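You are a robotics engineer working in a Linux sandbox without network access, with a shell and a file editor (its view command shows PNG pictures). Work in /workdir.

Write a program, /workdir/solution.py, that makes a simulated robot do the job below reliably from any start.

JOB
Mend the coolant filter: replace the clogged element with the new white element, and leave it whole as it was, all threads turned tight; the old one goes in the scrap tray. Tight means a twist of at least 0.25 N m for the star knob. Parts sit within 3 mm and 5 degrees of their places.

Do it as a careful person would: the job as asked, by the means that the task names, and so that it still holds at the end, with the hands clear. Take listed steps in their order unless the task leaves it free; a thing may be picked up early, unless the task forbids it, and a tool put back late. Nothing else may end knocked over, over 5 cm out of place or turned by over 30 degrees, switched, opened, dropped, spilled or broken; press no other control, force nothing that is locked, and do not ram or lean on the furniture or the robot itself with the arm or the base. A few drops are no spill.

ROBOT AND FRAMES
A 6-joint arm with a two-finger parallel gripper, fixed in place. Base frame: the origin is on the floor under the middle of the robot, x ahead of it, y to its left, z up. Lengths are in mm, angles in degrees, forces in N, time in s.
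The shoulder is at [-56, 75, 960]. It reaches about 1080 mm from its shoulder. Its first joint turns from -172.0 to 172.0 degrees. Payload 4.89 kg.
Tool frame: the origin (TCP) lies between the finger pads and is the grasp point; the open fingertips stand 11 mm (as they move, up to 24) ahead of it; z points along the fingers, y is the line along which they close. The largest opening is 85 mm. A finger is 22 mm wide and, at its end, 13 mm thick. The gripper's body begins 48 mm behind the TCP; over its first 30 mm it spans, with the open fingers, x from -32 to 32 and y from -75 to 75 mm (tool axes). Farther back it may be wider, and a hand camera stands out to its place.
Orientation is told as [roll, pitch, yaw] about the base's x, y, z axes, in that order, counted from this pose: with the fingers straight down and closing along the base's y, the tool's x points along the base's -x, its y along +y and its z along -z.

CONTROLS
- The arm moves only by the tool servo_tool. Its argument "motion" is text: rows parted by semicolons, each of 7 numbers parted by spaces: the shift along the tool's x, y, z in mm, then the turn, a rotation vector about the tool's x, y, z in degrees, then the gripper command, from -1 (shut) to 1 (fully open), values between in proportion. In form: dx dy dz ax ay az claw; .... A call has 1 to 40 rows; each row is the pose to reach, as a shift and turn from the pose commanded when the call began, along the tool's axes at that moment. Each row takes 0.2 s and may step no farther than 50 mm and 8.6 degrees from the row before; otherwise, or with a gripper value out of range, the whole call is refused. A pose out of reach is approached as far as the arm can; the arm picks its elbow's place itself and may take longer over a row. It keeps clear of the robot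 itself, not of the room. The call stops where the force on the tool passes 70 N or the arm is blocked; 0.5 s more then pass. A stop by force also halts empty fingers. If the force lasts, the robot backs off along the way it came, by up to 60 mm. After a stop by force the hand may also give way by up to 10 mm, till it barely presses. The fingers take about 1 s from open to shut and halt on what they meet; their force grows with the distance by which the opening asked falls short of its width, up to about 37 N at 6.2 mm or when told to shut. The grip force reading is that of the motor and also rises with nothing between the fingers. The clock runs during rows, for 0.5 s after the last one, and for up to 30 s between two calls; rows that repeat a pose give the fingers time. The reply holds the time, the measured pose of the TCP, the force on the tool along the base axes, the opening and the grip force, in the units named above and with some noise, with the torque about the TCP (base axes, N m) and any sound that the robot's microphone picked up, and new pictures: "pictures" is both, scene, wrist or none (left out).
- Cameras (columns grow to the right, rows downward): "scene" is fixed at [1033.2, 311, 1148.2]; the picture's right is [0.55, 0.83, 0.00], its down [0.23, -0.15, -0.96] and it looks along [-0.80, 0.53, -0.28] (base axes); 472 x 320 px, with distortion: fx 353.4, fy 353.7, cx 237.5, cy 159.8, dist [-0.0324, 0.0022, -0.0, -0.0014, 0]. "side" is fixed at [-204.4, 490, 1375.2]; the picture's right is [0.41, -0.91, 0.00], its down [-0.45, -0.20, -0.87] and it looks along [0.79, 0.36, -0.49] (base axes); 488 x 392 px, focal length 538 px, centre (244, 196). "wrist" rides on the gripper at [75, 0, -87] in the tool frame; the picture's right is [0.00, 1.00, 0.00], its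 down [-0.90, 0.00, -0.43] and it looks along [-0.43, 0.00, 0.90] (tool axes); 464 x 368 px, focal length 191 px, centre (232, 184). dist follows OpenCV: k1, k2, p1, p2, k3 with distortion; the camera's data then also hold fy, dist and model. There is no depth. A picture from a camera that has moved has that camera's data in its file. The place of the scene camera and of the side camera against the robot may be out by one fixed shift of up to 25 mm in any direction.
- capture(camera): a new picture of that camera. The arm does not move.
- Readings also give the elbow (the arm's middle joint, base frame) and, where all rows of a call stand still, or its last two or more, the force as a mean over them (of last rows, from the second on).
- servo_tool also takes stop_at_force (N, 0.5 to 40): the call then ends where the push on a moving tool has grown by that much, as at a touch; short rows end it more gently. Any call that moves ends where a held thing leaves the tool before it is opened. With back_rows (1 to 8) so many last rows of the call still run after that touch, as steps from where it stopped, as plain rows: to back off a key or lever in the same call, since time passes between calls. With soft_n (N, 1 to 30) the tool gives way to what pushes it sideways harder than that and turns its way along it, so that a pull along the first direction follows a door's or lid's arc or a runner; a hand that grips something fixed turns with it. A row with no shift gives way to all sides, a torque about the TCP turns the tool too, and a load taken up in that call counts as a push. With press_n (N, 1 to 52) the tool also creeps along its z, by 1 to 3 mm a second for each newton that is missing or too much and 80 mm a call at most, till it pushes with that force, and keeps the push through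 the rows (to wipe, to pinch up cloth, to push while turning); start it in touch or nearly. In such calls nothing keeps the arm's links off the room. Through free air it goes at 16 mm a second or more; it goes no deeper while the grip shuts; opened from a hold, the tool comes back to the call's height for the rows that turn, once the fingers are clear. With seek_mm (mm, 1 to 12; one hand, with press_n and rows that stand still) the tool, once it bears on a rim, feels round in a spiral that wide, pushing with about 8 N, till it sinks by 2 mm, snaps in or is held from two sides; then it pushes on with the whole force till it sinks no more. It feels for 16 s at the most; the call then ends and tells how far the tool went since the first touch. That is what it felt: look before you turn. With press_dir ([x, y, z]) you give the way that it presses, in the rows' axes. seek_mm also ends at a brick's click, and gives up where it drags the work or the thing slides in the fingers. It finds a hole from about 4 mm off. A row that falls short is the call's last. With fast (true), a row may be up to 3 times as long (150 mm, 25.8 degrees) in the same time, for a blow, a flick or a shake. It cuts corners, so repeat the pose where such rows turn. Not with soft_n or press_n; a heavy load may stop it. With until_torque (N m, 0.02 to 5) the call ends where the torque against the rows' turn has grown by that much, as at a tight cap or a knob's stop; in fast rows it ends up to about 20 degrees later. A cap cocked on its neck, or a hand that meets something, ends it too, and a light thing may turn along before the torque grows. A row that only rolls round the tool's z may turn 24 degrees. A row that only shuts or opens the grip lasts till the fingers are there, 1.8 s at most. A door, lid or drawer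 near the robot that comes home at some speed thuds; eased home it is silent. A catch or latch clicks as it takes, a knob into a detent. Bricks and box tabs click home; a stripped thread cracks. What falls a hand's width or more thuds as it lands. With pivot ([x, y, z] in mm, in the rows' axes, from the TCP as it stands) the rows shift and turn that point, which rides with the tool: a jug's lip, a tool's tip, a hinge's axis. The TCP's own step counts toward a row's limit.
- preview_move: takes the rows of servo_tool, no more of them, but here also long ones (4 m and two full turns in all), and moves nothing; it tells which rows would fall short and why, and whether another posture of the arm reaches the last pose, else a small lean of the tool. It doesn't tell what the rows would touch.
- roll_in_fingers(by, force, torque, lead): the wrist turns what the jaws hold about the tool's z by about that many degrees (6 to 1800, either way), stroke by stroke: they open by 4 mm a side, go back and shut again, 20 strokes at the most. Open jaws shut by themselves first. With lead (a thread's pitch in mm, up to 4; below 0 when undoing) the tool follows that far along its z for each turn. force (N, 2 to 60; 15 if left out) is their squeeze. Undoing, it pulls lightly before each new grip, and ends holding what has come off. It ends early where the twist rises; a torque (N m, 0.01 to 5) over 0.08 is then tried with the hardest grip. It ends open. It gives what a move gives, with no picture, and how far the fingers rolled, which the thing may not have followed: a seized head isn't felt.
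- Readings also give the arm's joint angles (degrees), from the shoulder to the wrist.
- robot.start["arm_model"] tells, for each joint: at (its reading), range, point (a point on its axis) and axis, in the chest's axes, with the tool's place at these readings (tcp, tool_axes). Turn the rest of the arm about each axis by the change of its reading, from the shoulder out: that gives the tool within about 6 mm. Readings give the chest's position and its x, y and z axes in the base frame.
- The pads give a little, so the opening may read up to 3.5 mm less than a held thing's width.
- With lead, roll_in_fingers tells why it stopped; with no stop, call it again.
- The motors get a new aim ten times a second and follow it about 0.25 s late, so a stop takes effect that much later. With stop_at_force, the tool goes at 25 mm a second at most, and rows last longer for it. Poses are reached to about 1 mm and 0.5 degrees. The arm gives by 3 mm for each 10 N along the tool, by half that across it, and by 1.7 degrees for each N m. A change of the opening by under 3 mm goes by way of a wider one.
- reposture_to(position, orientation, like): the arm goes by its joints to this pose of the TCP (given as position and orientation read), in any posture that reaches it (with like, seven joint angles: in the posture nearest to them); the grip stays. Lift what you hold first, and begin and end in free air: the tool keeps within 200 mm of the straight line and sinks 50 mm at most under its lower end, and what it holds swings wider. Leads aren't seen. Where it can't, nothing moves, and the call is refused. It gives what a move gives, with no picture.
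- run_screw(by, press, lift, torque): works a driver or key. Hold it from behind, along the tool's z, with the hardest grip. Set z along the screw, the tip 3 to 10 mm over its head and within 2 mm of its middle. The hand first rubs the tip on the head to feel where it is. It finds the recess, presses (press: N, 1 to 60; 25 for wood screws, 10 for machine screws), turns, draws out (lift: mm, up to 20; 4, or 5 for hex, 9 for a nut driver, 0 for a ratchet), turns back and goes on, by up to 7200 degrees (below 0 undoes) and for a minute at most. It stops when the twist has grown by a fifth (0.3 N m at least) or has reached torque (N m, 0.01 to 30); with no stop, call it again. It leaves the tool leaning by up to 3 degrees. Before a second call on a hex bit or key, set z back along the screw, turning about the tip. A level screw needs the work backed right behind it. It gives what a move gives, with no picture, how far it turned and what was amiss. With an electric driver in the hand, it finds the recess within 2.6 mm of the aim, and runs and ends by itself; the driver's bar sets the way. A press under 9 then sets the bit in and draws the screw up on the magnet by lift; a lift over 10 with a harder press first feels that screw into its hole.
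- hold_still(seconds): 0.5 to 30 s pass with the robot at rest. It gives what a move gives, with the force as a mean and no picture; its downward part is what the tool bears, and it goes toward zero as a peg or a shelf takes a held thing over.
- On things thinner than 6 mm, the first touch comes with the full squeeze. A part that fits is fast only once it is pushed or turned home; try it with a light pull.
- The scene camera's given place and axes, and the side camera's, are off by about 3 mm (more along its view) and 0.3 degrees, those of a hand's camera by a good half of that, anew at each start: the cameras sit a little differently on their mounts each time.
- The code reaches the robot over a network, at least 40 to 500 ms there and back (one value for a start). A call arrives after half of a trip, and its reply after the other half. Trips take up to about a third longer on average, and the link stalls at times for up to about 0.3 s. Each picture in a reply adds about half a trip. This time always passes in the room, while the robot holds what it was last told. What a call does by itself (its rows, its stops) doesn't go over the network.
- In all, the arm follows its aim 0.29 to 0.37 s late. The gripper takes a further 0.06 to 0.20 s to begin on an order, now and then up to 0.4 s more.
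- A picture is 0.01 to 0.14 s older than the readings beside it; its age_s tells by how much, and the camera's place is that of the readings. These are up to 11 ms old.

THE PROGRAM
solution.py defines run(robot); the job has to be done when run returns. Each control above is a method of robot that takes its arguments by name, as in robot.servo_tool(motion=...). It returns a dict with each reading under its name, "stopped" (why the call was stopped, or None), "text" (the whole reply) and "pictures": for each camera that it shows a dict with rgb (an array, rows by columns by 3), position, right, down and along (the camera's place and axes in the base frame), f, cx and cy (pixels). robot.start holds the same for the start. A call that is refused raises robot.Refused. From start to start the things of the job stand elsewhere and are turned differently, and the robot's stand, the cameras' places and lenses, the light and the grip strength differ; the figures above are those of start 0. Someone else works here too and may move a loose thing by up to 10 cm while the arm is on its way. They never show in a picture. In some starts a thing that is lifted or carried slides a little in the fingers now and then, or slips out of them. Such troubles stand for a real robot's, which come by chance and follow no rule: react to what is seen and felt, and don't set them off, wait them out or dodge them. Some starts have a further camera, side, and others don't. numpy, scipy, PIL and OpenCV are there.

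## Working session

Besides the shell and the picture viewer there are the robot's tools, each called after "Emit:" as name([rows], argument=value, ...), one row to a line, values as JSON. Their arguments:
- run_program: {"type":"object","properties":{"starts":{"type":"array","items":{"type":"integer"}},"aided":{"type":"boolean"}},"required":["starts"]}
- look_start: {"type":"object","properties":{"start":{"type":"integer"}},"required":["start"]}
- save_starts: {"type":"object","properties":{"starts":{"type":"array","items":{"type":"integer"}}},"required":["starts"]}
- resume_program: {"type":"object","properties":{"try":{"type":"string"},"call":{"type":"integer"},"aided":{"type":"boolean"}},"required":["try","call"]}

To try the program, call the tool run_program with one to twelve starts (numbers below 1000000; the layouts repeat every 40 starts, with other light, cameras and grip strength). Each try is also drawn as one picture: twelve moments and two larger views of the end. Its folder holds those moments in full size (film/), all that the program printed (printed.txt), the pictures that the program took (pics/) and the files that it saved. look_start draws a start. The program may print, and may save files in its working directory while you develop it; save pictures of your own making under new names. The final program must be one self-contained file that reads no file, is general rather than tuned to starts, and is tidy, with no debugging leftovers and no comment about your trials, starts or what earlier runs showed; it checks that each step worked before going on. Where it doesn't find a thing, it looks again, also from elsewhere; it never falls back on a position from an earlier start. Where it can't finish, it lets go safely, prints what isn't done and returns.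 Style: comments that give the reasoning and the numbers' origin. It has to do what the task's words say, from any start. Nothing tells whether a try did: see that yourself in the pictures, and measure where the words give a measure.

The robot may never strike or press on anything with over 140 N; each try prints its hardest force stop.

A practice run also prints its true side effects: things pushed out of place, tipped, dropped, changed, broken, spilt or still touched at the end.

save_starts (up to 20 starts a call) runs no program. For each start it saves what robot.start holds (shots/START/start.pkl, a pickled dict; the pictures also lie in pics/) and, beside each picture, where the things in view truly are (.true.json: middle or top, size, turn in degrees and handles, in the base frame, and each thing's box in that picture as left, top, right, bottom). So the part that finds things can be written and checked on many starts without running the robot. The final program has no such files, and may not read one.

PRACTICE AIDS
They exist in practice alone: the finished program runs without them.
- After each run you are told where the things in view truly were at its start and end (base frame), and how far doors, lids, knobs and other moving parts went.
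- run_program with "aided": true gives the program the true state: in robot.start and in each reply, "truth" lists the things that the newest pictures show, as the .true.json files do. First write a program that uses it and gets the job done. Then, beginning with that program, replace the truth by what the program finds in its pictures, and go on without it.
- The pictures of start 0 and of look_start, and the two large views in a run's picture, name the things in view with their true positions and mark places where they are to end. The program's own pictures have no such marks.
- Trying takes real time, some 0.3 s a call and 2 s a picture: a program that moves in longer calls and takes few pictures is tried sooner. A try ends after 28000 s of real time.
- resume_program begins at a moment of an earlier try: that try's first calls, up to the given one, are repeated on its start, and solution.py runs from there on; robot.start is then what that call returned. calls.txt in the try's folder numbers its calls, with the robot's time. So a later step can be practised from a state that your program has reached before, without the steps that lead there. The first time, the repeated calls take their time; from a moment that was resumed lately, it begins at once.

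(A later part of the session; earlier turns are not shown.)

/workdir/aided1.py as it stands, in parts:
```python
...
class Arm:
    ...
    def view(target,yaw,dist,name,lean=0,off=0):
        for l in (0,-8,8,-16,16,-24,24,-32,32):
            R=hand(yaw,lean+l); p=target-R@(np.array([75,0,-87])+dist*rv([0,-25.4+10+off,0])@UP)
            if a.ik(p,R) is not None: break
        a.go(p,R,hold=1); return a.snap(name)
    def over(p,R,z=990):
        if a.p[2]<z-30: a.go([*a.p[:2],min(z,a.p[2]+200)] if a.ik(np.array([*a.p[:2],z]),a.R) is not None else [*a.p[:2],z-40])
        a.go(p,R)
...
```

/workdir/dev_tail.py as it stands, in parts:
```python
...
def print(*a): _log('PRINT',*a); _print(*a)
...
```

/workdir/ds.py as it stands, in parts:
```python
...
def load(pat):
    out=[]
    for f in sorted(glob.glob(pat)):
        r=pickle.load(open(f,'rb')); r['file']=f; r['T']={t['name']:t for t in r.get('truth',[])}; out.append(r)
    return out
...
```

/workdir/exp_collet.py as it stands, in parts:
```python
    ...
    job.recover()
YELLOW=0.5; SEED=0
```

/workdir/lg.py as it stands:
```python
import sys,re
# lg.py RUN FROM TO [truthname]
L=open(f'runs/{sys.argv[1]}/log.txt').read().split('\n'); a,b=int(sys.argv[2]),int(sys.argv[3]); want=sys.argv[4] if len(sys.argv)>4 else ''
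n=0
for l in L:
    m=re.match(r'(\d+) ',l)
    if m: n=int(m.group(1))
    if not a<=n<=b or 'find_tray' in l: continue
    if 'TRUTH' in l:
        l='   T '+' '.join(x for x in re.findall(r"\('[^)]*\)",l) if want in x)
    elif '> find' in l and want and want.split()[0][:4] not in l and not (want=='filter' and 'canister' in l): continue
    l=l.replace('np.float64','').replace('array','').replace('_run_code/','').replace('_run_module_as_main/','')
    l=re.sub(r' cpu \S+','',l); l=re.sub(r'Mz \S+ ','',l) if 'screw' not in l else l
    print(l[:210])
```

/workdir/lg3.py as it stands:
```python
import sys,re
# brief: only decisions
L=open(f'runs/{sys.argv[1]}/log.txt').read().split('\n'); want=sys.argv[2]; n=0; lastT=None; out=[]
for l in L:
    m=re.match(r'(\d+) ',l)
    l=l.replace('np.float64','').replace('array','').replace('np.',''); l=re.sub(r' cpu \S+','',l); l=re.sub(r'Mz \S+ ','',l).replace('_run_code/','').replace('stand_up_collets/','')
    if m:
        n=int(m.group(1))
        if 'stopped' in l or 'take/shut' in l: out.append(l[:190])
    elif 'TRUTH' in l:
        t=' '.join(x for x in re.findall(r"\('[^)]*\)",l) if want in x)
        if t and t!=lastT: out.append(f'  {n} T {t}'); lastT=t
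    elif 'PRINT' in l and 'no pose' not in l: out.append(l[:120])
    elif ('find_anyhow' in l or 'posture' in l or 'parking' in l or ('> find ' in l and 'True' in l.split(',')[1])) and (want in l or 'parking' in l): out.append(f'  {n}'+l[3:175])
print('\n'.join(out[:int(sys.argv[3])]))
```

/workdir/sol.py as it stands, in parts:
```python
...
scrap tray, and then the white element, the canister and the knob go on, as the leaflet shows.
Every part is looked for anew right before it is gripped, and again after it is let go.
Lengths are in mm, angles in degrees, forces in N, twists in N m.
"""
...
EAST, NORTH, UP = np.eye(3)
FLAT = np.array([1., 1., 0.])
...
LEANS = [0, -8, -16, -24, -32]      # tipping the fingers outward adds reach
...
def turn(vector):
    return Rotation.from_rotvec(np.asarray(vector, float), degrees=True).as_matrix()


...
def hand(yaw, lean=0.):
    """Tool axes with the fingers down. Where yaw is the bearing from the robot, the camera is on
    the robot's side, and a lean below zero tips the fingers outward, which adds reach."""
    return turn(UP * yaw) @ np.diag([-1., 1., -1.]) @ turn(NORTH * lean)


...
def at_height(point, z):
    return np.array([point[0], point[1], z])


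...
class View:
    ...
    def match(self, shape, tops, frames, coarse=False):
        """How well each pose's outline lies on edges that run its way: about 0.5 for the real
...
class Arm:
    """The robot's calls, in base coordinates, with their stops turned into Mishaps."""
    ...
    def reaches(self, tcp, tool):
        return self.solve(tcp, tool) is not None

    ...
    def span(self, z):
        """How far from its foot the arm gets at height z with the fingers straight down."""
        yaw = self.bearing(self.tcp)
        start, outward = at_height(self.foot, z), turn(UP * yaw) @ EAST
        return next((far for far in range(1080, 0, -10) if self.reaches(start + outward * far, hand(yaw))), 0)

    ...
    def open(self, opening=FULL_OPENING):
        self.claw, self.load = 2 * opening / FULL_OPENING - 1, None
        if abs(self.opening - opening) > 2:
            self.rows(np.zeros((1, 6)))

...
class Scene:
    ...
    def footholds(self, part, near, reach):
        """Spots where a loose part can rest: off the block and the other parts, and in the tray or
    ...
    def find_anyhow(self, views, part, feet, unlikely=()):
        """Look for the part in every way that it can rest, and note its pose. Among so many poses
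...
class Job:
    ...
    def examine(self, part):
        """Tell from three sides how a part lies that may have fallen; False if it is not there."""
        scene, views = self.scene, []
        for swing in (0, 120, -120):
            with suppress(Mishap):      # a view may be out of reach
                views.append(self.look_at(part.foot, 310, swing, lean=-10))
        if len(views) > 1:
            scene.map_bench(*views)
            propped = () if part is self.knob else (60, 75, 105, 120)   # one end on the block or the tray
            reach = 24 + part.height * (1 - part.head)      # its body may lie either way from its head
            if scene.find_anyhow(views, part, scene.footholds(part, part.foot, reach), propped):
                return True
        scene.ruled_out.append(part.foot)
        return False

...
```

Emit:
run_program(starts=[23,63,16,26,39,11,6,31,20,36], aided=true)

```text
start 23: the program ran to its end; ended at 699 s after 292 calls; force stops 0; side effects: none; picture: runs/040_start23/film.png
truly, at the start (base frame, mm): white element middle [713.0, -596.0, 776.0], turned -75.0 degrees; filter canister middle [645.0, -530.0, 827.0], turned -90.0 degrees; star knob middle [645.0, -530.0, 887.0], turned -90.0 degrees; filter scrap tray top [655.0, -700.0, 744.0], turned -90.0 degrees; black air tube middle [657.0, -240.0, 743.0]
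truly, at the end (base frame, mm): white element middle [645.0, -530.0, 822.0], turned -162.0 degrees; filter canister middle [644.0, -531.0, 827.0], turned -87.0 degrees; star knob middle [645.0, -530.0, 887.0], turned 106.0 degrees; clogged element middle [658.0, -697.0, 780.0], turned -95.0 degrees; filter scrap tray top [655.0, -700.0, 744.0], turned -90.0 degrees; yellow-ringed collet middle [845.0, -615.0, 760.0], turned -92.0 degrees; red-ringed collet middle [785.0, -375.0, 760.0], turned -92.0 degrees; scrap tray middle [655.0, -700.0, 755.0], turned -90.0 degrees; filter leaflet middle [1025.0, -499.0, 873.0], turned -100.0 degrees; black tube plug middle [791.0, -259.0, 747.0], turned -90.0 degrees; black air tube middle [657.0, -240.0, 743.0]; black tube plug middle [791.0, -221.0, 747.0], turned -90.0 degrees
SABOTAGE white element [ 765. -465.  740.]
The white element: it slipped out of the fingers; looking again.
The filter is mended; the knob was tightened with 0.38 N m.

start 63: the program ran to its end; ended at 642 s after 294 calls; force stops 0; side effects: none; picture: runs/040_start63/film.png
truly, at the start (base frame, mm): white element middle [713.0, -596.0, 776.0], turned -75.0 degrees; filter canister middle [645.0, -530.0, 827.0], turned -90.0 degrees; star knob middle [645.0, -530.0, 887.0], turned -90.0 degrees; filter scrap tray top [655.0, -700.0, 744.0], turned -90.0 degrees; brass valve lever middle [-90.0, -872.0, 873.0], turned to 0.0 degrees (shut 0.0, open 90.0); brass valve middle [-75.0, -884.0, 872.0], turned 140.0 degrees
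truly, at the end (base frame, mm): white element middle [644.0, -529.0, 822.0], turned -45.0 degrees; filter canister middle [645.0, -531.0, 827.0], turned -87.0 degrees; star knob middle [645.0, -530.0, 887.0], turned -136.0 degrees; clogged element middle [658.0, -698.0, 780.0], turned -94.0 degrees; filter scrap tray top [655.0, -700.0, 744.0], turned -90.0 degrees; yellow-ringed collet middle [845.0, -615.0, 760.0], turned -92.0 degrees; red-ringed collet middle [785.0, -375.0, 760.0], turned -92.0 degrees; scrap tray middle [655.0, -700.0, 755.0], turned -90.0 degrees; filter leaflet middle [1025.0, -499.0, 873.0], turned -100.0 degrees; black tube plug middle [791.0, -259.0, 747.0], turned -90.0 degrees; black air tube middle [657.0, -240.0, 743.0]; black tube plug middle [791.0, -221.0, 747.0], turned -90.0 degrees
truly, parts that move: brass valve lever turns from 0 (shut) to 90 (open) degrees: 0 at the start, 0 to 0 on the way, 0 at the end
The canister: it slipped out of the fingers; looking again.
The star knob: it is no longer where it was; looking again.
SABOTAGE star knob [ 575. -390.  740.]
The star knob: it slipped out of the fingers; looking again.
The filter is mended; the knob was tightened with 0.41 N m.

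start 16: the program ran to its end; ended at 681 s after 271 calls; force stops 0; side effects: none; picture: runs/040_start16/film.png
truly, at the start (base frame, mm): white element middle [845.0, 71.0, 776.0], turned 102.0 degrees; filter canister middle [866.0, 187.0, 827.0], turned -45.0 degrees; star knob middle [866.0, 187.0, 887.0], turned -45.0 degrees; filter scrap tray top [993.0, 74.0, 744.0], turned -45.0 degrees; green air tube middle [622.0, 455.0, 743.0]; black air tube middle [669.0, 401.0, 743.0]
truly, at the end (base frame, mm): white element middle [867.0, 187.0, 822.0], turned 110.0 degrees; filter canister middle [866.0, 187.0, 827.0], turned 63.0 degrees; star knob middle [866.0, 187.0, 887.0], turned 160.0 degrees; clogged element middle [995.0, 77.0, 780.0], turned -53.0 degrees; filter scrap tray top [994.0, 74.0, 744.0], turned -45.0 degrees; yellow-ringed collet middle [1068.0, 269.0, 760.0], turned -47.0 degrees; red-ringed collet middle [856.0, 396.0, 760.0], turned -47.0 degrees; scrap tray middle [994.0, 74.0, 755.0], turned -45.0 degrees; filter leaflet middle [1124.0, 448.0, 873.0], turned -38.0 degrees; black tube plug middle [778.0, 482.0, 747.0], turned -45.0 degrees; black air tube middle [669.0, 401.0, 743.0]
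SABOTAGE canister [741. 277. 739.]
The canister: it slipped out of the fingers; looking again.
The filter is mended; the knob was tightened with 0.42 N m.

start 26: the program ran to its end; ended at 631 s after 287 calls; force stops 0; side effects: none; picture: runs/040_start26/film.png
truly, at the start (base frame, mm): white element middle [392.0, 784.0, 776.0], turned 91.0 degrees; filter canister middle [380.0, 695.0, 827.0], turned 0.0 degrees; star knob middle [380.0, 695.0, 887.0], turned 0.0 degrees; filter scrap tray top [550.0, 705.0, 744.0], turned 0.0 degrees; brass valve middle [734.0, -25.0, 872.0], turned -130.0 degrees; brass valve lever middle [722.0, -40.0, 873.0], turned to 0.0 degrees (shut 0.0, open 90.0)
truly, at the end (base frame, mm): white element middle [379.0, 695.0, 822.0], turned 105.0 degrees; filter canister middle [379.0, 695.0, 827.0], turned 0.0 degrees; star knob middle [380.0, 695.0, 887.0], turned 90.0 degrees; clogged element middle [549.0, 710.0, 780.0], turned -10.0 degrees; filter scrap tray top [550.0, 705.0, 744.0], turned 0.0 degrees; yellow-ringed collet middle [465.0, 895.0, 760.0], turned -2.0 degrees; scrap tray middle [550.0, 705.0, 755.0], turned 0.0 degrees; red-ringed collet middle [225.0, 835.0, 760.0], turned -2.0 degrees; filter leaflet middle [326.0, 1064.0, 873.0], turned -11.0 degrees; black tube plug middle [109.0, 841.0, 747.0], turned 0.0 degrees
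truly, parts that move: brass valve lever turns from 0 (shut) to 90 (open) degrees: 0 at the start, 0 to 0 on the way, 0 at the end
SABOTAGE star knob [195. 750. 739.]
The star knob: it slipped out of the fingers; looking again.
The filter is mended; the knob was tightened with 0.40 N m.

start 39: the program ran to its end; ended at 580 s after 294 calls; force stops 0; side effects: none; picture: runs/040_start39/film.png
truly, at the start (base frame, mm): white element middle [555.0, -542.0, 776.0], turned -37.0 degrees; filter canister middle [645.0, -530.0, 827.0], turned -90.0 degrees; star knob middle [645.0, -530.0, 887.0], turned -90.0 degrees; filter scrap tray top [655.0, -700.0, 744.0], turned -90.0 degrees; black air tube middle [657.0, -240.0, 743.0]; green air tube middle [662.0, -168.0, 743.0]
truly, at the end (base frame, mm): white element middle [645.0, -530.0, 822.0], turned -31.0 degrees; filter canister middle [645.0, -530.0, 827.0], turned -78.0 degrees; star knob middle [645.0, -530.0, 887.0], turned 104.0 degrees; clogged element middle [657.0, -696.0, 780.0], turned -96.0 degrees; filter scrap tray top [655.0, -700.0, 744.0], turned -90.0 degrees; yellow-ringed collet middle [845.0, -615.0, 760.0], turned -92.0 degrees; red-ringed collet middle [786.0, -377.0, 760.0], turned -92.0 degrees; scrap tray middle [655.0, -700.0, 755.0], turned -90.0 degrees; filter leaflet middle [1025.0, -516.0, 873.0], turned -91.0 degrees; black tube plug middle [791.0, -260.0, 747.0], turned -91.0 degrees; black air tube middle [657.0, -240.0, 743.0]; black tube plug middle [791.0, -221.0, 747.0], turned -90.0 degrees
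SABOTAGE canister [ 730. -320.  740.]
The canister: it slipped out of the fingers; looking again.
The filter is mended; the knob was tightened with 0.39 N m.

start 11: the program ran to its end; ended at 706 s after 323 calls; force stops 0; side effects: none; picture: runs/040_start11/film.png
truly, at the start (base frame, mm): white element middle [212.0, 622.0, 776.0], turned -172.0 degrees; filter canister middle [380.0, 645.0, 827.0], turned 0.0 degrees; star knob middle [380.0, 645.0, 887.0], turned 0.0 degrees; filter scrap tray top [550.0, 655.0, 744.0], turned 0.0 degrees
truly, at the end (base frame, mm): white element middle [380.0, 644.0, 822.0], turned 169.0 degrees; filter canister middle [379.0, 645.0, 827.0], turned 0.0 degrees; star knob middle [380.0, 645.0, 887.0], turned -150.0 degrees; clogged element middle [549.0, 659.0, 780.0], turned -10.0 degrees; filter scrap tray top [550.0, 655.0, 744.0], turned 0.0 degrees; yellow-ringed collet middle [465.0, 845.0, 760.0], turned -2.0 degrees; filter leaflet middle [318.0, 982.0, 873.0], turned 0.0 degrees; scrap tray middle [550.0, 655.0, 755.0], turned 0.0 degrees; red-ringed collet middle [225.0, 785.0, 760.0], turned -2.0 degrees
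SABOTAGE white element [180. 725. 739.]
The white element: it slipped out of the fingers; looking again.
The white element: something is in its way; looking again.
Setting the white element aside: something is in its way.
The white element: the fingers shut to 0 mm, not 40 mm; looking again.
The filter is mended; the knob was tightened with 0.37 N m.

start 6: the program ran to its end; ended at 722 s after 313 calls; force stops 0; side effects: none; picture: runs/040_start6/film.png
truly, at the start (base frame, mm): white element middle [303.0, 737.0, 776.0], turned 32.0 degrees; filter canister middle [380.0, 645.0, 827.0], turned 0.0 degrees; star knob middle [380.0, 645.0, 887.0], turned 0.0 degrees; filter scrap tray top [550.0, 655.0, 744.0], turned 0.0 degrees
truly, at the end (base frame, mm): white element middle [380.0, 644.0, 822.0], turned -88.0 degrees; filter canister middle [381.0, 645.0, 827.0], turned 1.0 degrees; star knob middle [380.0, 645.0, 887.0], turned -151.0 degrees; clogged element middle [550.0, 659.0, 780.0], turned -11.0 degrees; filter scrap tray top [550.0, 655.0, 744.0], turned 0.0 degrees; yellow-ringed collet middle [465.0, 845.0, 760.0], turned -2.0 degrees; filter leaflet middle [345.0, 1003.0, 873.0], turned 8.0 degrees; scrap tray middle [550.0, 655.0, 755.0], turned 0.0 degrees; red-ringed collet middle [225.0, 785.0, 760.0], turned -2.0 degrees
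SABOTAGE white element [405. 770. 740.]
The white element: it slipped out of the fingers; looking again.
The white element: the fingers shut to 0 mm, not 40 mm; looking again.
The filter is mended; the knob was tightened with 0.41 N m.

start 31: the program ran to its end; ended at 629 s after 287 calls; force stops 0; side effects: none; picture: runs/040_start31/film.png
truly, at the start (base frame, mm): white element middle [306.0, 643.0, 776.0], turned 159.0 degrees; filter canister middle [430.0, 645.0, 827.0], turned 0.0 degrees; star knob middle [430.0, 645.0, 887.0], turned 0.0 degrees; filter scrap tray top [600.0, 655.0, 744.0], turned 0.0 degrees; brass valve middle [784.0, -75.0, 872.0], turned -130.0 degrees
truly, at the end (base frame, mm): white element middle [431.0, 646.0, 822.0], turned 151.0 degrees; filter canister middle [430.0, 645.0, 827.0], turned 15.0 degrees; star knob middle [430.0, 645.0, 887.0], turned -154.0 degrees; clogged element middle [598.0, 656.0, 780.0], turned -9.0 degrees; filter scrap tray top [600.0, 655.0, 744.0], turned 0.0 degrees; yellow-ringed collet middle [515.0, 845.0, 760.0], turned -2.0 degrees; filter leaflet middle [452.0, 994.0, 873.0], turned -1.0 degrees; scrap tray middle [600.0, 655.0, 755.0], turned 0.0 degrees; red-ringed collet middle [275.0, 785.0, 760.0], turned -2.0 degrees; black tube plug middle [159.0, 791.0, 747.0], turned 0.0 degrees
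SABOTAGE canister [365. 760. 740.]
The canister: it slipped out of the fingers; looking again.
The canister: it is no longer where it was; looking again.
The canister: it is no longer where it was; looking again.
The filter is mended; the knob was tightened with 0.40 N m.

start 20: the program ran to its end; ended at 589 s after 283 calls; force stops 0; side effects: none; picture: runs/040_start20/film.png
truly, at the start (base frame, mm): white element middle [311.0, 707.0, 776.0], turned -43.0 degrees; filter canister middle [480.0, 695.0, 827.0], turned 0.0 degrees; star knob middle [480.0, 695.0, 887.0], turned 0.0 degrees; filter scrap tray top [650.0, 705.0, 744.0], turned 0.0 degrees; black air tube middle [190.0, 707.0, 743.0]; green air tube middle [118.0, 712.0, 743.0]
truly, at the end (base frame, mm): white element middle [481.0, 695.0, 822.0], turned -40.0 degrees; filter canister middle [480.0, 694.0, 827.0], turned -43.0 degrees; star knob middle [480.0, 695.0, 887.0], turned -156.0 degrees; clogged element middle [645.0, 706.0, 780.0], turned -9.0 degrees; filter scrap tray top [650.0, 705.0, 744.0], turned 0.0 degrees; yellow-ringed collet middle [565.0, 895.0, 760.0], turned -2.0 degrees; red-ringed collet middle [325.0, 835.0, 760.0], turned -2.0 degrees; scrap tray middle [650.0, 705.0, 755.0], turned 0.0 degrees; filter leaflet middle [537.0, 1065.0, 873.0], turned 4.0 degrees; black tube plug middle [209.0, 841.0, 747.0], turned 0.0 degrees; black air tube middle [190.0, 707.0, 743.0]
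The canister: it slipped out of the fingers; looking again.
SABOTAGE canister [285. 730. 739.]
The canister: it slipped out of the fingers; looking again.
The filter is mended; the knob was tightened with 0.44 N m.

start 36: the program ran to its end; ended at 613 s after 279 calls; force stops 0; side effects: none; picture: runs/040_start36/film.png
truly, at the start (base frame, mm): white element middle [196.0, 624.0, 776.0], turned -77.0 degrees; filter canister middle [380.0, 645.0, 827.0], turned 0.0 degrees; star knob middle [380.0, 645.0, 887.0], turned 0.0 degrees; filter scrap tray top [550.0, 655.0, 744.0], turned 0.0 degrees
truly, at the end (base frame, mm): white element middle [379.0, 645.0, 822.0], turned -57.0 degrees; filter canister middle [380.0, 645.0, 827.0], turned -19.0 degrees; star knob middle [380.0, 645.0, 887.0], turned -149.0 degrees; clogged element middle [547.0, 655.0, 780.0], turned -11.0 degrees; filter scrap tray top [550.0, 655.0, 744.0], turned 0.0 degrees; yellow-ringed collet middle [465.0, 845.0, 760.0], turned -2.0 degrees; filter leaflet middle [382.0, 1016.0, 873.0], turned 13.0 degrees; scrap tray middle [550.0, 655.0, 755.0], turned 0.0 degrees; red-ringed collet middle [225.0, 785.0, 760.0], turned -2.0 degrees
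The white element: it is no longer where it was; looking again.
SABOTAGE canister [230. 670. 739.]
The canister: it slipped out of the fingers; looking again.
The filter is mended; the knob was tightened with 0.36 N m.
```

```bash
cd /workdir; for s in 6 11; do echo == $s; python3 lg3.py 040_start$s "white" 300 | sed -n '/SABOTAGE/,/shut to 0/p' | cut -c1-185 | head -32; done
```

```text
== 6
PRINT SABOTAGE white element [405. 770. 740.]
PRINT The white element: it slipped out of the fingers; looking again.
  137 T ('white el', [431.0, 746.0, 760.0], 90)
  141> find_anyhow ('white element', True_, 2540, ([436.4, 708.8, 759.7]), 'foot', ([430.1, 744.2, 739.9]), 'tilt', 92, -80, 'spin', 12, [0.46, 0.33, 0.42])
  148> find_anyhow ('white element', True_, 289, ([438.8, 706.3, 759.8]), 'foot', ([432.2, 741.7, 739.9]), 'tilt', 90, -80, 'spin', 10, [0.25, 0.33, 0.35])
  148> posture ('white element', -143, 0, 'room', (20.2))
153 grip_fallen/take/shut 331.6 [431.9, 741.2, 770.9] [0.2, 0.2, -79.5] F [-0.07, -0.02, 0.16] w 38.8 
  155 T ('white el', [431.0, 745.0, 932.0], 90)
  155> posture ('white element', 75, 0, 'room', (34.3))
  155> berth ('parking', ([325.1, 774.7, 739.9]), 75, float32(82.95349))
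  155> posture ('white element', 75, 0, 'room', (34.3))
  158 T ('white el', [329.0, 772.0, 934.0], 90)
160 set_down/place_top/move 350.6 [325.9, 774.5, 771.0] [0.2, 0.2, 146.1] F [-0.2, 0.6, 0.0] w 38.8 ['stopped in row 2: the force on the tool changed by as much a']
  161 T ('white el', [330.0, 772.0, 760.0], 90)
  166 T ('white el', [332.0, 776.0, 760.0], 90)
  171> find_anyhow ('white element', True_, 289, ([303.6, 795.8, 759.7]), 'foot', ([333.1, 775.2, 739.9]), 'tilt', 91, 145, 'spin', -125, [0.51, 0.33, 0.31])
  171> posture ('white element', 74, 45, 'room', (12.3))
176 grip_fallen/take/shut 397.3 [325.5, 780.7, 767.7] [0.0, 44.9, 145.0] F [-0.01, -0.22, -0.1] w 0.0 
PRINT The white element: the fingers shut to 0 mm, not 40 mm; looking again.
== 11
PRINT SABOTAGE white element [180. 725. 739.]
PRINT The white element: it slipped out of the fingers; looking again.
  136 T ('white el', [190.0, 715.0, 760.0], 90)
  141> find_anyhow ('white element', True_, 1127, ([211.2, 686. , 759.3]), 'foot', ([191. , 715.8, 739.4]), 'tilt', 90, -56, 'spin', 34, [0.36, 0.31, 0.39])
  148> find_anyhow ('white element', True_, 289, ([170.2, 745.4, 759.2]), 'foot', ([190.4, 715.6, 739.4]), 'tilt', 90, 124, 'spin', 34, [0.34, 0.37, 0.34])
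  148> posture ('white element', 44, 0, 'room', (27.0))
154 grip_fallen/take/shut 327.2 [190.5, 715.9, 770.4] [0.0, -0.3, 124.1] F [0.19, -0.12, -0.05] w 38.5 
  156 T ('white el', [191.0, 717.0, 918.0], 98)
  156> posture ('white element', 15, -1, 'room', (25.3))
  156> berth ('parking', ([235.1, 595.3, 739.4]), 15, float32(82.95349))
  156> posture ('white element', 15, -1, 'room', (25.3))
  158 T ('white el', [236.0, 597.0, 919.0], 98)
160 set_down/place_top/move 339.2 [234.5, 595.2, 787.6] [-0.1, -0.6, 88.5] F [0.4, -0.3, -0.7] w 38.5 ['stopped in row 2: the force on the tool changed by as much a']
  161 T ('white el', [235.0, 594.0, 762.0], 90)
PRINT The white element: something is in its way; looking again.
  163 T ('white el', [235.0, 593.0, 918.0], 90)
  163> posture ('white element', -105, -1, 'room', (29.7))
  163> berth ('parking', ([195.1, 600.3, 739.4]), -105, float32(80.9845))
  163> posture ('white element', -105, -1, 'room', (29.7))
  165 T ('white el', [194.0, 601.0, 920.0], 91)
167 set_down/place_top/move 354.4 [195.2, 601.1, 785.2] [0.1, -0.7, -27.8] F [0.3, 1.2, 0.6] w 38.5 ['stopped in row 2: the force on the tool changed by as much a']
  168 T ('white el', [194.0, 602.0, 760.0], 90)
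PRINT Setting the white element aside: something is in its way.
169 recover/place_top/move 356.9 [195.2, 601.1, 785.2] [0.1, -0.8, -27.8] F [0.6, 0.1, 1.1] w 38.5 ['stopped in row 1: the force on the tool changed by as much a']
  173 T ('white el', [193.0, 599.0, 760.0], 90)
  173> find ('white element', True_, 130, ([103. , 562.9, 813.7]), 'tilt', 9, -21, 'spin', -118, False, 0.4)
  180> find_anyhow ('white element', True_, 289, ([111. , 579.6, 760. ]), 'foot', ([ 75.4, 585.1, 739.4]), 'tilt', 89, -9, 'spin', -99, [0.42, 0.11, 0.06])
  180> posture ('white element', -97, 0, 'room', (5.0))
184 grip_fallen/take/shut 397.5 [75.4, 585.9, 768.6] [0.0, -0.1, -9.1] F [-0.27, -0.28, -0.2] w 0.1 
PRINT The white element: the fingers shut to 0 mm, not 40 mm; looking again.
```

```bash
cd /workdir; python3 lg.py 040_start6 176 182 white | grep " T " | head -3; cat > t36.py <<'E'
import glob,re,numpy as np
NM={'star knob':'star kno','canister':'filter c','white element':'white el','clogged element':'clogged ','red collet':'red-ring','yellow collet':'yellow-r'}
rows=[]
for f in sorted(glob.glob('runs/0[234][0-9]_*/log.txt')):
    if f[5:8]<'025': continue
    truth={}; prev=''
    for l in open(f):
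        if re.match(r'\d+ ',l): prev=l
        if 'TRUTH' in l:
            for n,c,t in re.findall(r"\('([^']*)', \[([^\]]*)\], (\w+)\)",l): truth[n]=(np.array(eval('['+c+']')),t,int(prev.split()[0]))
        if '> find_anyhow' in l and 'examine/' in prev:
            name=re.search(r"\('([^']*)'",l).group(1); ok='True' in l.split(',')[1]
            if not ok: rows.append((f[5:-8],prev.split()[0],name,None,None)); continue
            foot=np.array([float(x) for x in re.search(r"'foot', array\(\[([^\]]*)\]",l).group(1).split(',')])
            sc=eval(re.search(r"(\[[-\d., ]*\])\) cpu",l).group(1)); t=truth.get(NM[name])
            d=np.linalg.norm((foot-t[0])[:2]) if t else 999
            rows.append((f[5:-8],prev.split()[0],name,sorted(sc),round(d)))
good=[r for r in rows if r[3] and r[4]<15]; bad=[r for r in rows if r[3] and r[4]>=15]
print(len(good),len(bad),len(rows))
for r in bad: print('BAD',r)
for r in sorted(good,key=lambda r:r[3][0])[:14]: print('good',r)
E
python3 t36.py
```

```text
   T ('white el', [397.0, 742.0, 760.0], 90)
   T ('white el', [397.0, 742.0, 760.0], 90)
245 30 284
BAD ('027_start81', '177', 'white element', [0.08, 0.26, 0.35], 108)
BAD ('027_start81', '193', 'white element', [0.08, 0.27, 0.33], 107)
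BAD ('027_start86', '287', 'canister', [0.09, 0.26, 0.34], 62)
BAD ('036_start12', '120', 'red collet', [0.14, 0.34, 0.43], 242)
BAD ('036_start12', '137', 'red collet', [0.01, 0.34, 0.42], 172)
BAD ('036_start12', '156', 'red collet', [0.13, 0.35, 0.4], 242)
BAD ('036_start12', '173', 'red collet', [0.02, 0.36, 0.39], 163)
BAD ('036_start12', '192', 'red collet', [0.1, 0.21, 0.26], 223)
BAD ('036_start12', '211', 'red collet', [0.09, 0.23, 0.34], 153)
BAD ('036_start12', '230', 'red collet', [0.1, 0.11, 0.23], 243)
BAD ('036_start2', '123', 'red collet', [0.13, 0.36, 0.42], 240)
BAD ('036_start2', '140', 'red collet', [0.05, 0.29, 0.4], 184)
BAD ('036_start2', '159', 'red collet', [0.14, 0.17, 0.46], 262)
BAD ('036_start2', '176', 'red collet', [0.04, 0.3, 0.4], 186)
BAD ('036_start2', '195', 'red collet', [0.15, 0.15, 0.45], 239)
BAD ('036_start2', '212', 'red collet', [0.04, 0.28, 0.41], 181)
BAD ('036_start2', '231', 'red collet', [0.16, 0.17, 0.44], 243)
BAD ('036_start4', '37', 'red collet', [0.14, 0.2, 0.45], 364)
BAD ('036_start4', '55', 'red collet', [0.05, 0.37, 0.43], 287)
BAD ('036_start4', '74', 'red collet', [0.11, 0.13, 0.38], 345)
BAD ('036_start4', '92', 'red collet', [0.05, 0.31, 0.31], 269)
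BAD ('036_start4', '111', 'red collet', [0.11, 0.14, 0.3], 395)
BAD ('036_start4', '129', 'red collet', [0.04, 0.3, 0.38], 262)
BAD ('036_start4', '148', 'red collet', [0.12, 0.13, 0.33], 344)
BAD ('036_start4', '166', 'red collet', [0.1, 0.11, 0.34], 345)
BAD ('036_start4', '184', 'red collet', [0.03, 0.36, 0.39], 256)
BAD ('037_start7', '56', 'red collet', [0.06, 0.22, 0.39], 290)
BAD ('037_start7', '76', 'red collet', [0.15, 0.16, 0.32], 266)
BAD ('038_start23', '310', 'star knob', [0.12, 0.25, 0.62], 339)
BAD ('040_start11', '180', 'white element', [0.06, 0.11, 0.42], 118)
good ('036_start4', '199', 'red collet', [0.11, 0.32, 0.34], 10)
good ('039_start3', '224', 'star knob', [0.12, 0.35, 0.38], 7)
good ('037_start7', '158', 'red collet', [0.15, 0.16, 0.22], 4)
good ('034_start12', '39', 'red collet', [0.17, 0.2, 0.24], 4)
good ('027_start86', '306', 'canister', [0.18, 0.36, 0.36], 0)
good ('036_start28', '112', 'red collet', [0.18, 0.22, 0.27], 1)
good ('036_start5', '179', 'yellow collet', [0.18, 0.3, 0.34], 2)
good ('037_start7', '41', 'red collet', [0.18, 0.21, 0.26], 3)
good ('037_start7', '240', 'red collet', [0.18, 0.22, 0.28], 2)
good ('036_start18', '60', 'red collet', [0.19, 0.22, 0.26], 2)
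good ('036_start22', '238', 'red collet', [0.19, 0.23, 0.32], 0)
good ('037_start5', '77', 'red collet', [0.19, 0.28, 0.29], 1)
good ('037_start7', '181', 'red collet', [0.19, 0.2, 0.25], 1)
good ('037_start7', '210', 'red collet', [0.19, 0.2, 0.21], 1)
```

```bash
cd /workdir; python3 - <<'E'
s=open('sol.py').read()
def rep(a,b,n=1):
    global s
    assert s.count(a)==n,(a,s.count(a)); s=s.replace(a,b)
rep('''            if scene.find_anyhow(views, part, scene.footholds(part, part.foot, reach), propped):
                return True
''','''            # Clutter may fit from one side or two; the part itself fits somewhat from all.
            if (scene.find_anyhow(views, part, scene.footholds(part, part.foot, reach), propped)
                    and all(view.match(part.shape, part.top[None], part.frame)[0] > 0.1 for view in views)):
                return True
''')
rep('''Every part is looked for anew right before it is gripped, and again after it is let go.
''','''Every part is looked for anew right before it is gripped, and again after it is let go. One that
has fallen is stood up again, and so is a collet that it has knocked over.
''')
open('sol.py','w').write(s)
E
sed -i 's/^YELLOW=0.5; SEED=0/YELLOW=0.8; SEED=1/' exp_collet.py
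cat sol.py dev_tail.py exp_collet.py > solution.py; python3 -c "import solution"; awk 'length>120' sol.py
```

```text
(no output)
```

Emit:
run_program(starts=[21,28,14,8,7,9,39,35], aided=true)

```text
start 21: the program ran to its end; ended at 117 s after 50 calls; force stops 0; side effects: none; picture: runs/041_start21/film.png
truly, at the start (base frame, mm): white element middle [532.0, 726.0, 776.0], turned -33.0 degrees; filter canister middle [530.0, 595.0, 827.0], turned 0.0 degrees; star knob middle [530.0, 595.0, 887.0], turned 0.0 degrees; filter scrap tray top [700.0, 605.0, 744.0], turned 0.0 degrees
truly, at the end (base frame, mm): white element middle [532.0, 726.0, 776.0], turned -33.0 degrees; filter canister middle [530.0, 595.0, 827.0], turned 0.0 degrees; star knob middle [530.0, 595.0, 887.0], turned 0.0 degrees; filter scrap tray top [700.0, 605.0, 744.0], turned 0.0 degrees; yellow-ringed collet middle [595.0, 814.0, 760.0], turned -2.0 degrees; filter leaflet middle [593.0, 956.0, 873.0], turned -1.0 degrees; red-ringed collet middle [338.0, 738.0, 760.0], turned -21.0 degrees; scrap tray middle [700.0, 605.0, 755.0], turned 0.0 degrees; black tube plug middle [259.0, 741.0, 747.0], turned 0.0 degrees; black tube plug middle [221.0, 741.0, 747.0], turned 0.0 degrees; green tube plug middle [187.0, 741.0, 747.0], turned 0.0 degrees; black air tube middle [240.0, 607.0, 743.0]; green tube plug middle [149.0, 741.0, 747.0], turned 0.0 degrees
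KNOCKED [('yel', [595.0, 814.0, 760.0], 0), ('red', [338.0, 738.0, 760.0], 0)]
done

start 28: the program ran to its end; ended at 108 s after 50 calls; force stops 0; side effects: none; picture: runs/041_start28/film.png
truly, at the start (base frame, mm): white element middle [387.0, 736.0, 776.0], turned -108.0 degrees; filter canister middle [380.0, 595.0, 827.0], turned 0.0 degrees; star knob middle [380.0, 595.0, 887.0], turned 0.0 degrees; filter scrap tray top [550.0, 605.0, 744.0], turned 0.0 degrees; red-ringed collet middle [225.0, 735.0, 760.0], turned -2.0 degrees; black air tube middle [90.0, 607.0, 743.0]
truly, at the end (base frame, mm): white element middle [387.0, 736.0, 776.0], turned -108.0 degrees; filter canister middle [380.0, 595.0, 827.0], turned 0.0 degrees; star knob middle [380.0, 595.0, 887.0], turned 0.0 degrees; filter scrap tray top [550.0, 605.0, 744.0], turned 0.0 degrees; yellow-ringed collet middle [447.0, 818.0, 760.0], turned 2.0 degrees; filter leaflet middle [374.0, 981.0, 873.0], turned 10.0 degrees; red-ringed collet middle [260.0, 730.0, 760.0], turned 3.0 degrees; scrap tray middle [550.0, 605.0, 755.0], turned 0.0 degrees; black tube plug middle [109.0, 741.0, 747.0], turned 0.0 degrees; black tube plug middle [71.0, 741.0, 747.0], turned 0.0 degrees
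KNOCKED [('yel', [447.0, 818.0, 760.0], 0), ('red', [260.0, 730.0, 760.0], 0)]
done

start 14: the program ran to its end; ended at 724 s after 256 calls; force stops 0; side effects: set collet tipped; set collet was pushed out of place; picture: runs/041_start14/film.png
truly, at the start (base frame, mm): white element middle [264.0, 664.0, 776.0], turned -141.0 degrees; filter canister middle [380.0, 645.0, 827.0], turned 0.0 degrees; star knob middle [380.0, 645.0, 887.0], turned 0.0 degrees; filter scrap tray top [550.0, 655.0, 744.0], turned 0.0 degrees
truly, at the end (base frame, mm): white element middle [264.0, 664.0, 776.0], turned -141.0 degrees; filter canister middle [380.0, 645.0, 827.0], turned 0.0 degrees; star knob middle [380.0, 645.0, 887.0], turned 0.0 degrees; filter scrap tray top [550.0, 655.0, 744.0], turned 0.0 degrees; yellow-ringed collet middle [480.0, 859.0, 751.0], turned -39.0 degrees; scrap tray middle [550.0, 655.0, 755.0], turned 0.0 degrees; filter leaflet middle [320.0, 992.0, 873.0], turned 1.0 degrees; red-ringed collet middle [229.0, 785.0, 760.0], turned -161.0 degrees
KNOCKED [('yel', [480.0, 859.0, 751.0], 83), ('red', [231.0, 803.0, 751.0], 83)]
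The yellow collet: the hand cannot get there; looking again.
The yellow collet: the hand cannot get there; looking again.
The yellow collet: the hand cannot get there; looking again.
The yellow collet: the hand cannot get there; looking again.
The yellow collet: the hand cannot get there; looking again.
The yellow collet: the hand cannot get there; looking again.
The yellow collet: the hand cannot get there; looking again.
The yellow collet: the hand cannot get there; looking again.
The yellow collet: the hand cannot get there; looking again.
The yellow collet: the hand cannot get there; looking again.
Stopped 10 attempts with the yellow collet failed

start 8: the program ran to its end; ended at 347 s after 151 calls; force stops 0; side effects: none; picture: runs/041_start8/film.png
truly, at the start (base frame, mm): white element middle [354.0, 589.0, 776.0], turned 150.0 degrees; filter canister middle [530.0, 645.0, 827.0], turned 0.0 degrees; star knob middle [530.0, 645.0, 887.0], turned 0.0 degrees; filter scrap tray top [700.0, 655.0, 744.0], turned 0.0 degrees
truly, at the end (base frame, mm): white element middle [354.0, 589.0, 776.0], turned 150.0 degrees; filter canister middle [530.0, 645.0, 827.0], turned 0.0 degrees; star knob middle [530.0, 645.0, 887.0], turned 0.0 degrees; filter scrap tray top [700.0, 655.0, 744.0], turned 0.0 degrees; yellow-ringed collet middle [615.0, 845.0, 760.0], turned -2.0 degrees; red-ringed collet middle [374.0, 786.0, 760.0], turned -127.0 degrees; scrap tray middle [700.0, 655.0, 755.0], turned 0.0 degrees; filter leaflet middle [519.0, 1021.0, 873.0], turned -2.0 degrees; black tube plug middle [259.0, 791.0, 747.0], turned 0.0 degrees; black air tube middle [240.0, 657.0, 743.0]; black tube plug middle [221.0, 791.0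, 747.0], turned 0.0 degrees
the hand ran into something
KNOCKED [('yel', [615.0, 845.0, 760.0], 0), ('red', [359.0, 781.0, 751.0], 83)]
The red collet: it slipped out of the fingers; looking again.
done

start 7: the program ran to its end; ended at 83 s after 37 calls; force stops 0; side effects: none; picture: runs/041_start7/film.png
truly, at the start (base frame, mm): white element middle [271.0, -620.0, 776.0], turned -175.0 degrees; filter canister middle [223.0, -760.0, 827.0], turned -135.0 degrees; star knob middle [223.0, -760.0, 887.0], turned -135.0 degrees; filter scrap tray top [110.0, -887.0, 744.0], turned -135.0 degrees; green air tube middle [491.0, -516.0, 743.0]; black air tube middle [436.0, -563.0, 743.0]
truly, at the end (base frame, mm): white element middle [271.0, -620.0, 776.0], turned -175.0 degrees; filter canister middle [223.0, -760.0, 827.0], turned -135.0 degrees; star knob middle [223.0, -760.0, 887.0], turned -135.0 degrees; filter scrap tray top [110.0, -887.0, 744.0], turned -135.0 degrees; yellow-ringed collet middle [304.0, -962.0, 760.0], turned -137.0 degrees; scrap tray middle [110.0, -887.0, 755.0], turned -135.0 degrees; red-ringed collet middle [464.0, -751.0, 760.0], turned -134.0 degrees; filter leaflet middle [517.0, -976.0, 873.0], turned -134.0 degrees; black tube plug middle [518.0, -672.0, 747.0], turned -135.0 degrees; black air tube middle [436.0, -563.0, 743.0]
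KNOCKED [('red', [464.0, -751.0, 760.0], 0), ('yel', [304.0, -962.0, 760.0], 0)]
done

start 9: the program ran to its end; ended at 539 s after 180 calls; force stops 0; side effects: set collet tipped; set collet was pushed out of place; picture: runs/041_start9/film.png
truly, at the start (base frame, mm): white element middle [445.0, 814.0, 776.0], turned -105.0 degrees; filter canister middle [430.0, 645.0, 827.0], turned 0.0 degrees; star knob middle [430.0, 645.0, 887.0], turned 0.0 degrees; filter scrap tray top [600.0, 655.0, 744.0], turned 0.0 degrees
truly, at the end (base frame, mm): white element middle [445.0, 814.0, 776.0], turned -105.0 degrees; filter canister middle [430.0, 645.0, 827.0], turned 0.0 degrees; star knob middle [430.0, 645.0, 887.0], turned 16.0 degrees; filter scrap tray top [600.0, 655.0, 744.0], turned 0.0 degrees; scrap tray middle [600.0, 655.0, 755.0], turned 0.0 degrees; yellow-ringed collet middle [532.0, 832.0, 751.0], turned 37.0 degrees; filter leaflet middle [505.0, 1020.0, 873.0], turned 6.0 degrees; red-ringed collet middle [243.0, 782.0, 760.0], turned -12.0 degrees
KNOCKED [('yel', [532.0, 832.0, 751.0], 83), ('red', [243.0, 782.0, 760.0], 0)]
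The yellow collet: the hand cannot get there; looking again.
The yellow collet: the hand cannot get there; looking again.
The yellow collet: the hand cannot get there; looking again.
The yellow collet: the hand cannot get there; looking again.
The yellow collet: the hand cannot get there; looking again.
The yellow collet: the hand cannot get there; looking again.
The yellow collet: the hand cannot get there; looking again.
The yellow collet: the hand cannot get there; looking again.
The yellow collet: the hand cannot get there; looking again.
The yellow collet: the hand cannot get there; looking again.
Stopped 10 attempts with the yellow collet failed

start 39: the program ran to its end; ended at 213 s after 100 calls; force stops 0; side effects: none; picture: runs/041_start39/film.png
truly, at the start (base frame, mm): white element middle [555.0, -542.0, 776.0], turned -37.0 degrees; filter canister middle [645.0, -530.0, 827.0], turned -90.0 degrees; star knob middle [645.0, -530.0, 887.0], turned -90.0 degrees; filter scrap tray top [655.0, -700.0, 744.0], turned -90.0 degrees; black air tube middle [657.0, -240.0, 743.0]; green air tube middle [662.0, -168.0, 743.0]
truly, at the end (base frame, mm): white element middle [555.0, -542.0, 776.0], turned -37.0 degrees; filter canister middle [645.0, -530.0, 827.0], turned -90.0 degrees; star knob middle [645.0, -530.0, 887.0], turned -90.0 degrees; filter scrap tray top [655.0, -700.0, 744.0], turned -90.0 degrees; yellow-ringed collet middle [845.0, -615.0, 760.0], turned -92.0 degrees; red-ringed collet middle [784.0, -376.0, 760.0], turned 4.0 degrees; scrap tray middle [655.0, -700.0, 755.0], turned -90.0 degrees; filter leaflet middle [1025.0, -516.0, 873.0], turned -91.0 degrees; black tube plug middle [791.0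, -259.0, 747.0], turned -90.0 degrees; black air tube middle [657.0, -240.0, 743.0]; black tube plug middle [791.0, -221.0, 747.0], turned -90.0 degrees
KNOCKED [('red', [770.0, -361.0, 751.0], 83), ('yel', [845.0, -615.0, 760.0], 0)]
done

start 35: the program ran to its end; ended at 221 s after 104 calls; force stops 0; side effects: set collet tipped; set collet was pushed out of place; picture: runs/041_start35/film.png
truly, at the start (base frame, mm): white element middle [701.0, 331.0, 776.0], turned 109.0 degrees; filter canister middle [795.0, 188.0, 827.0], turned -45.0 degrees; star knob middle [795.0, 188.0, 887.0], turned -45.0 degrees; filter scrap tray top [923.0, 74.0, 744.0], turned -45.0 degrees; black air tube middle [598.0, 401.0, 743.0]
truly, at the end (base frame, mm): white element middle [701.0, 331.0, 776.0], turned 109.0 degrees; filter canister middle [795.0, 188.0, 827.0], turned -45.0 degrees; star knob middle [795.0, 188.0, 887.0], turned -52.0 degrees; filter scrap tray top [923.0, 74.0, 744.0], turned -45.0 degrees
KNOCKED [('yel', [1000.0, 303.0, 751.0], 83), ('red', [783.0, 413.0, 751.0], 83)]
Stopped the yellow collet was not found
```

```bash
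cd /workdir; for s in 14 9 35; do grep "find_anyhow ('yellow" runs/041_start$s/log.txt | head -3 | sed 's/np\.//g; s/array//g' | cut -c1-190; done; cat > t37.py <<'E'
from ov import *
class R: start=pickle.load(open('runs/041_start14/start.pkl','rb'))
arm=Arm(R)
print('span',[arm.span(z) for z in (765,850,940,990)])
for far in (920,940,960,980,1000):
    p=arm.foot*FLAT+turn(UP*60)@EAST*far
    out=[]
    for off in range(-90,91,15):
        ok=[l for l in LEANS if all(arm.reaches(at_height(p,z),hand(60+off,l)) for z in (766,945))]
        out.append(f'{off}:{ok[0] if ok else "-"}')
    print(far,' '.join(out))
E
python3 t37.py
```

```text
   > find_anyhow ('yellow collet', True_, 1585, ([495.6, 872.4, 753.6]), 'foot', ([481.4, 858.4, 739.7]), 'tilt', 83, 45, 'spin', -38, [0.3, 0.16, 0.34]) cpu 0.3
   > find_anyhow ('yellow collet', True_, 1444, ([494.8, 873. , 753.9]), 'foot', ([480.6, 859. , 739.7]), 'tilt', 83, 45, 'spin', -45, [0.37, 0.26, 0.35]) cpu 4.8
   > find_anyhow ('yellow collet', True_, 1497, ([495.4, 872.6, 754. ]), 'foot', ([481.2, 858.8, 739.7]), 'tilt', 83, 44, 'spin', -46, [0.29, 0.15, 0.32]) cpu 0.5
   > find_anyhow ('yellow collet', True_, 1254, ([547.7, 819.4, 753.4]), 'foot', ([532.6, 832.3, 739.7]), 'tilt', 84, -41, 'spin', 46, [0.26, 0.29, 0.28]) cpu 3.7
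   > find_anyhow ('yellow collet', True_, 1216, ([547.5, 819.4, 753.6]), 'foot', ([531.3, 830.9, 739.7]), 'tilt', 83, -35, 'spin', 53, [0.3, 0.28, 0.28]) cpu 3.6
   > find_anyhow ('yellow collet', True_, 1463, ([547.7, 819.4, 753.1]), 'foot', ([532.3, 832. , 739.7]), 'tilt', 84, -39, 'spin', 52, [0.29, 0.34, 0.23]) cpu 0.3
   > find_anyhow ('yellow collet', True_, 884, ([1003.5,  323.8,  754.1]), 'foot', ([1002.7,  304. ,  739.8]), 'tilt', 83, 88, 'spin', -2, [0.25, 0.25, 0.17]) cpu 0.4
   > find_anyhow ('yellow collet', False, 657, ([1003.5,  323.8,  754.1]), 'foot', ([1002.7,  304. ,  739.8]), 'tilt', 83, 88, 'spin', -2, None) cpu 0.1
   > find_anyhow ('yellow collet', False_, 1378, ([1003.5,  323.8,  754.1]), 'foot', ([1002.7,  304. ,  739.8]), 'tilt', 83, 88, 'spin', -2, None) cpu 0.4
span [910, 910, 890, 870]
920 -90:- -75:-32 -60:-16 -45:-16 -30:-8 -15:-8 0:-8 15:-8 30:-8 45:-16 60:-16 75:-32 90:-
940 -90:- -75:- -60:-24 -45:-16 -30:-16 -15:-16 0:-16 15:-16 30:-16 45:-16 60:-24 75:- 90:-
960 -90:- -75:- -60:- -45:-24 -30:-24 -15:-24 0:-16 15:-24 30:-24 45:-24 60:- 75:- 90:-
980 -90:- -75:- -60:- -45:-32 -30:-24 -15:-24 0:-24 15:-24 30:-24 45:-32 60:- 75:- 90:-
1000 -90:- -75:- -60:- -45:- -30:-32 -15:-32 0:-32 15:-32 30:-32 45:- 60:- 75:- 90:-
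```

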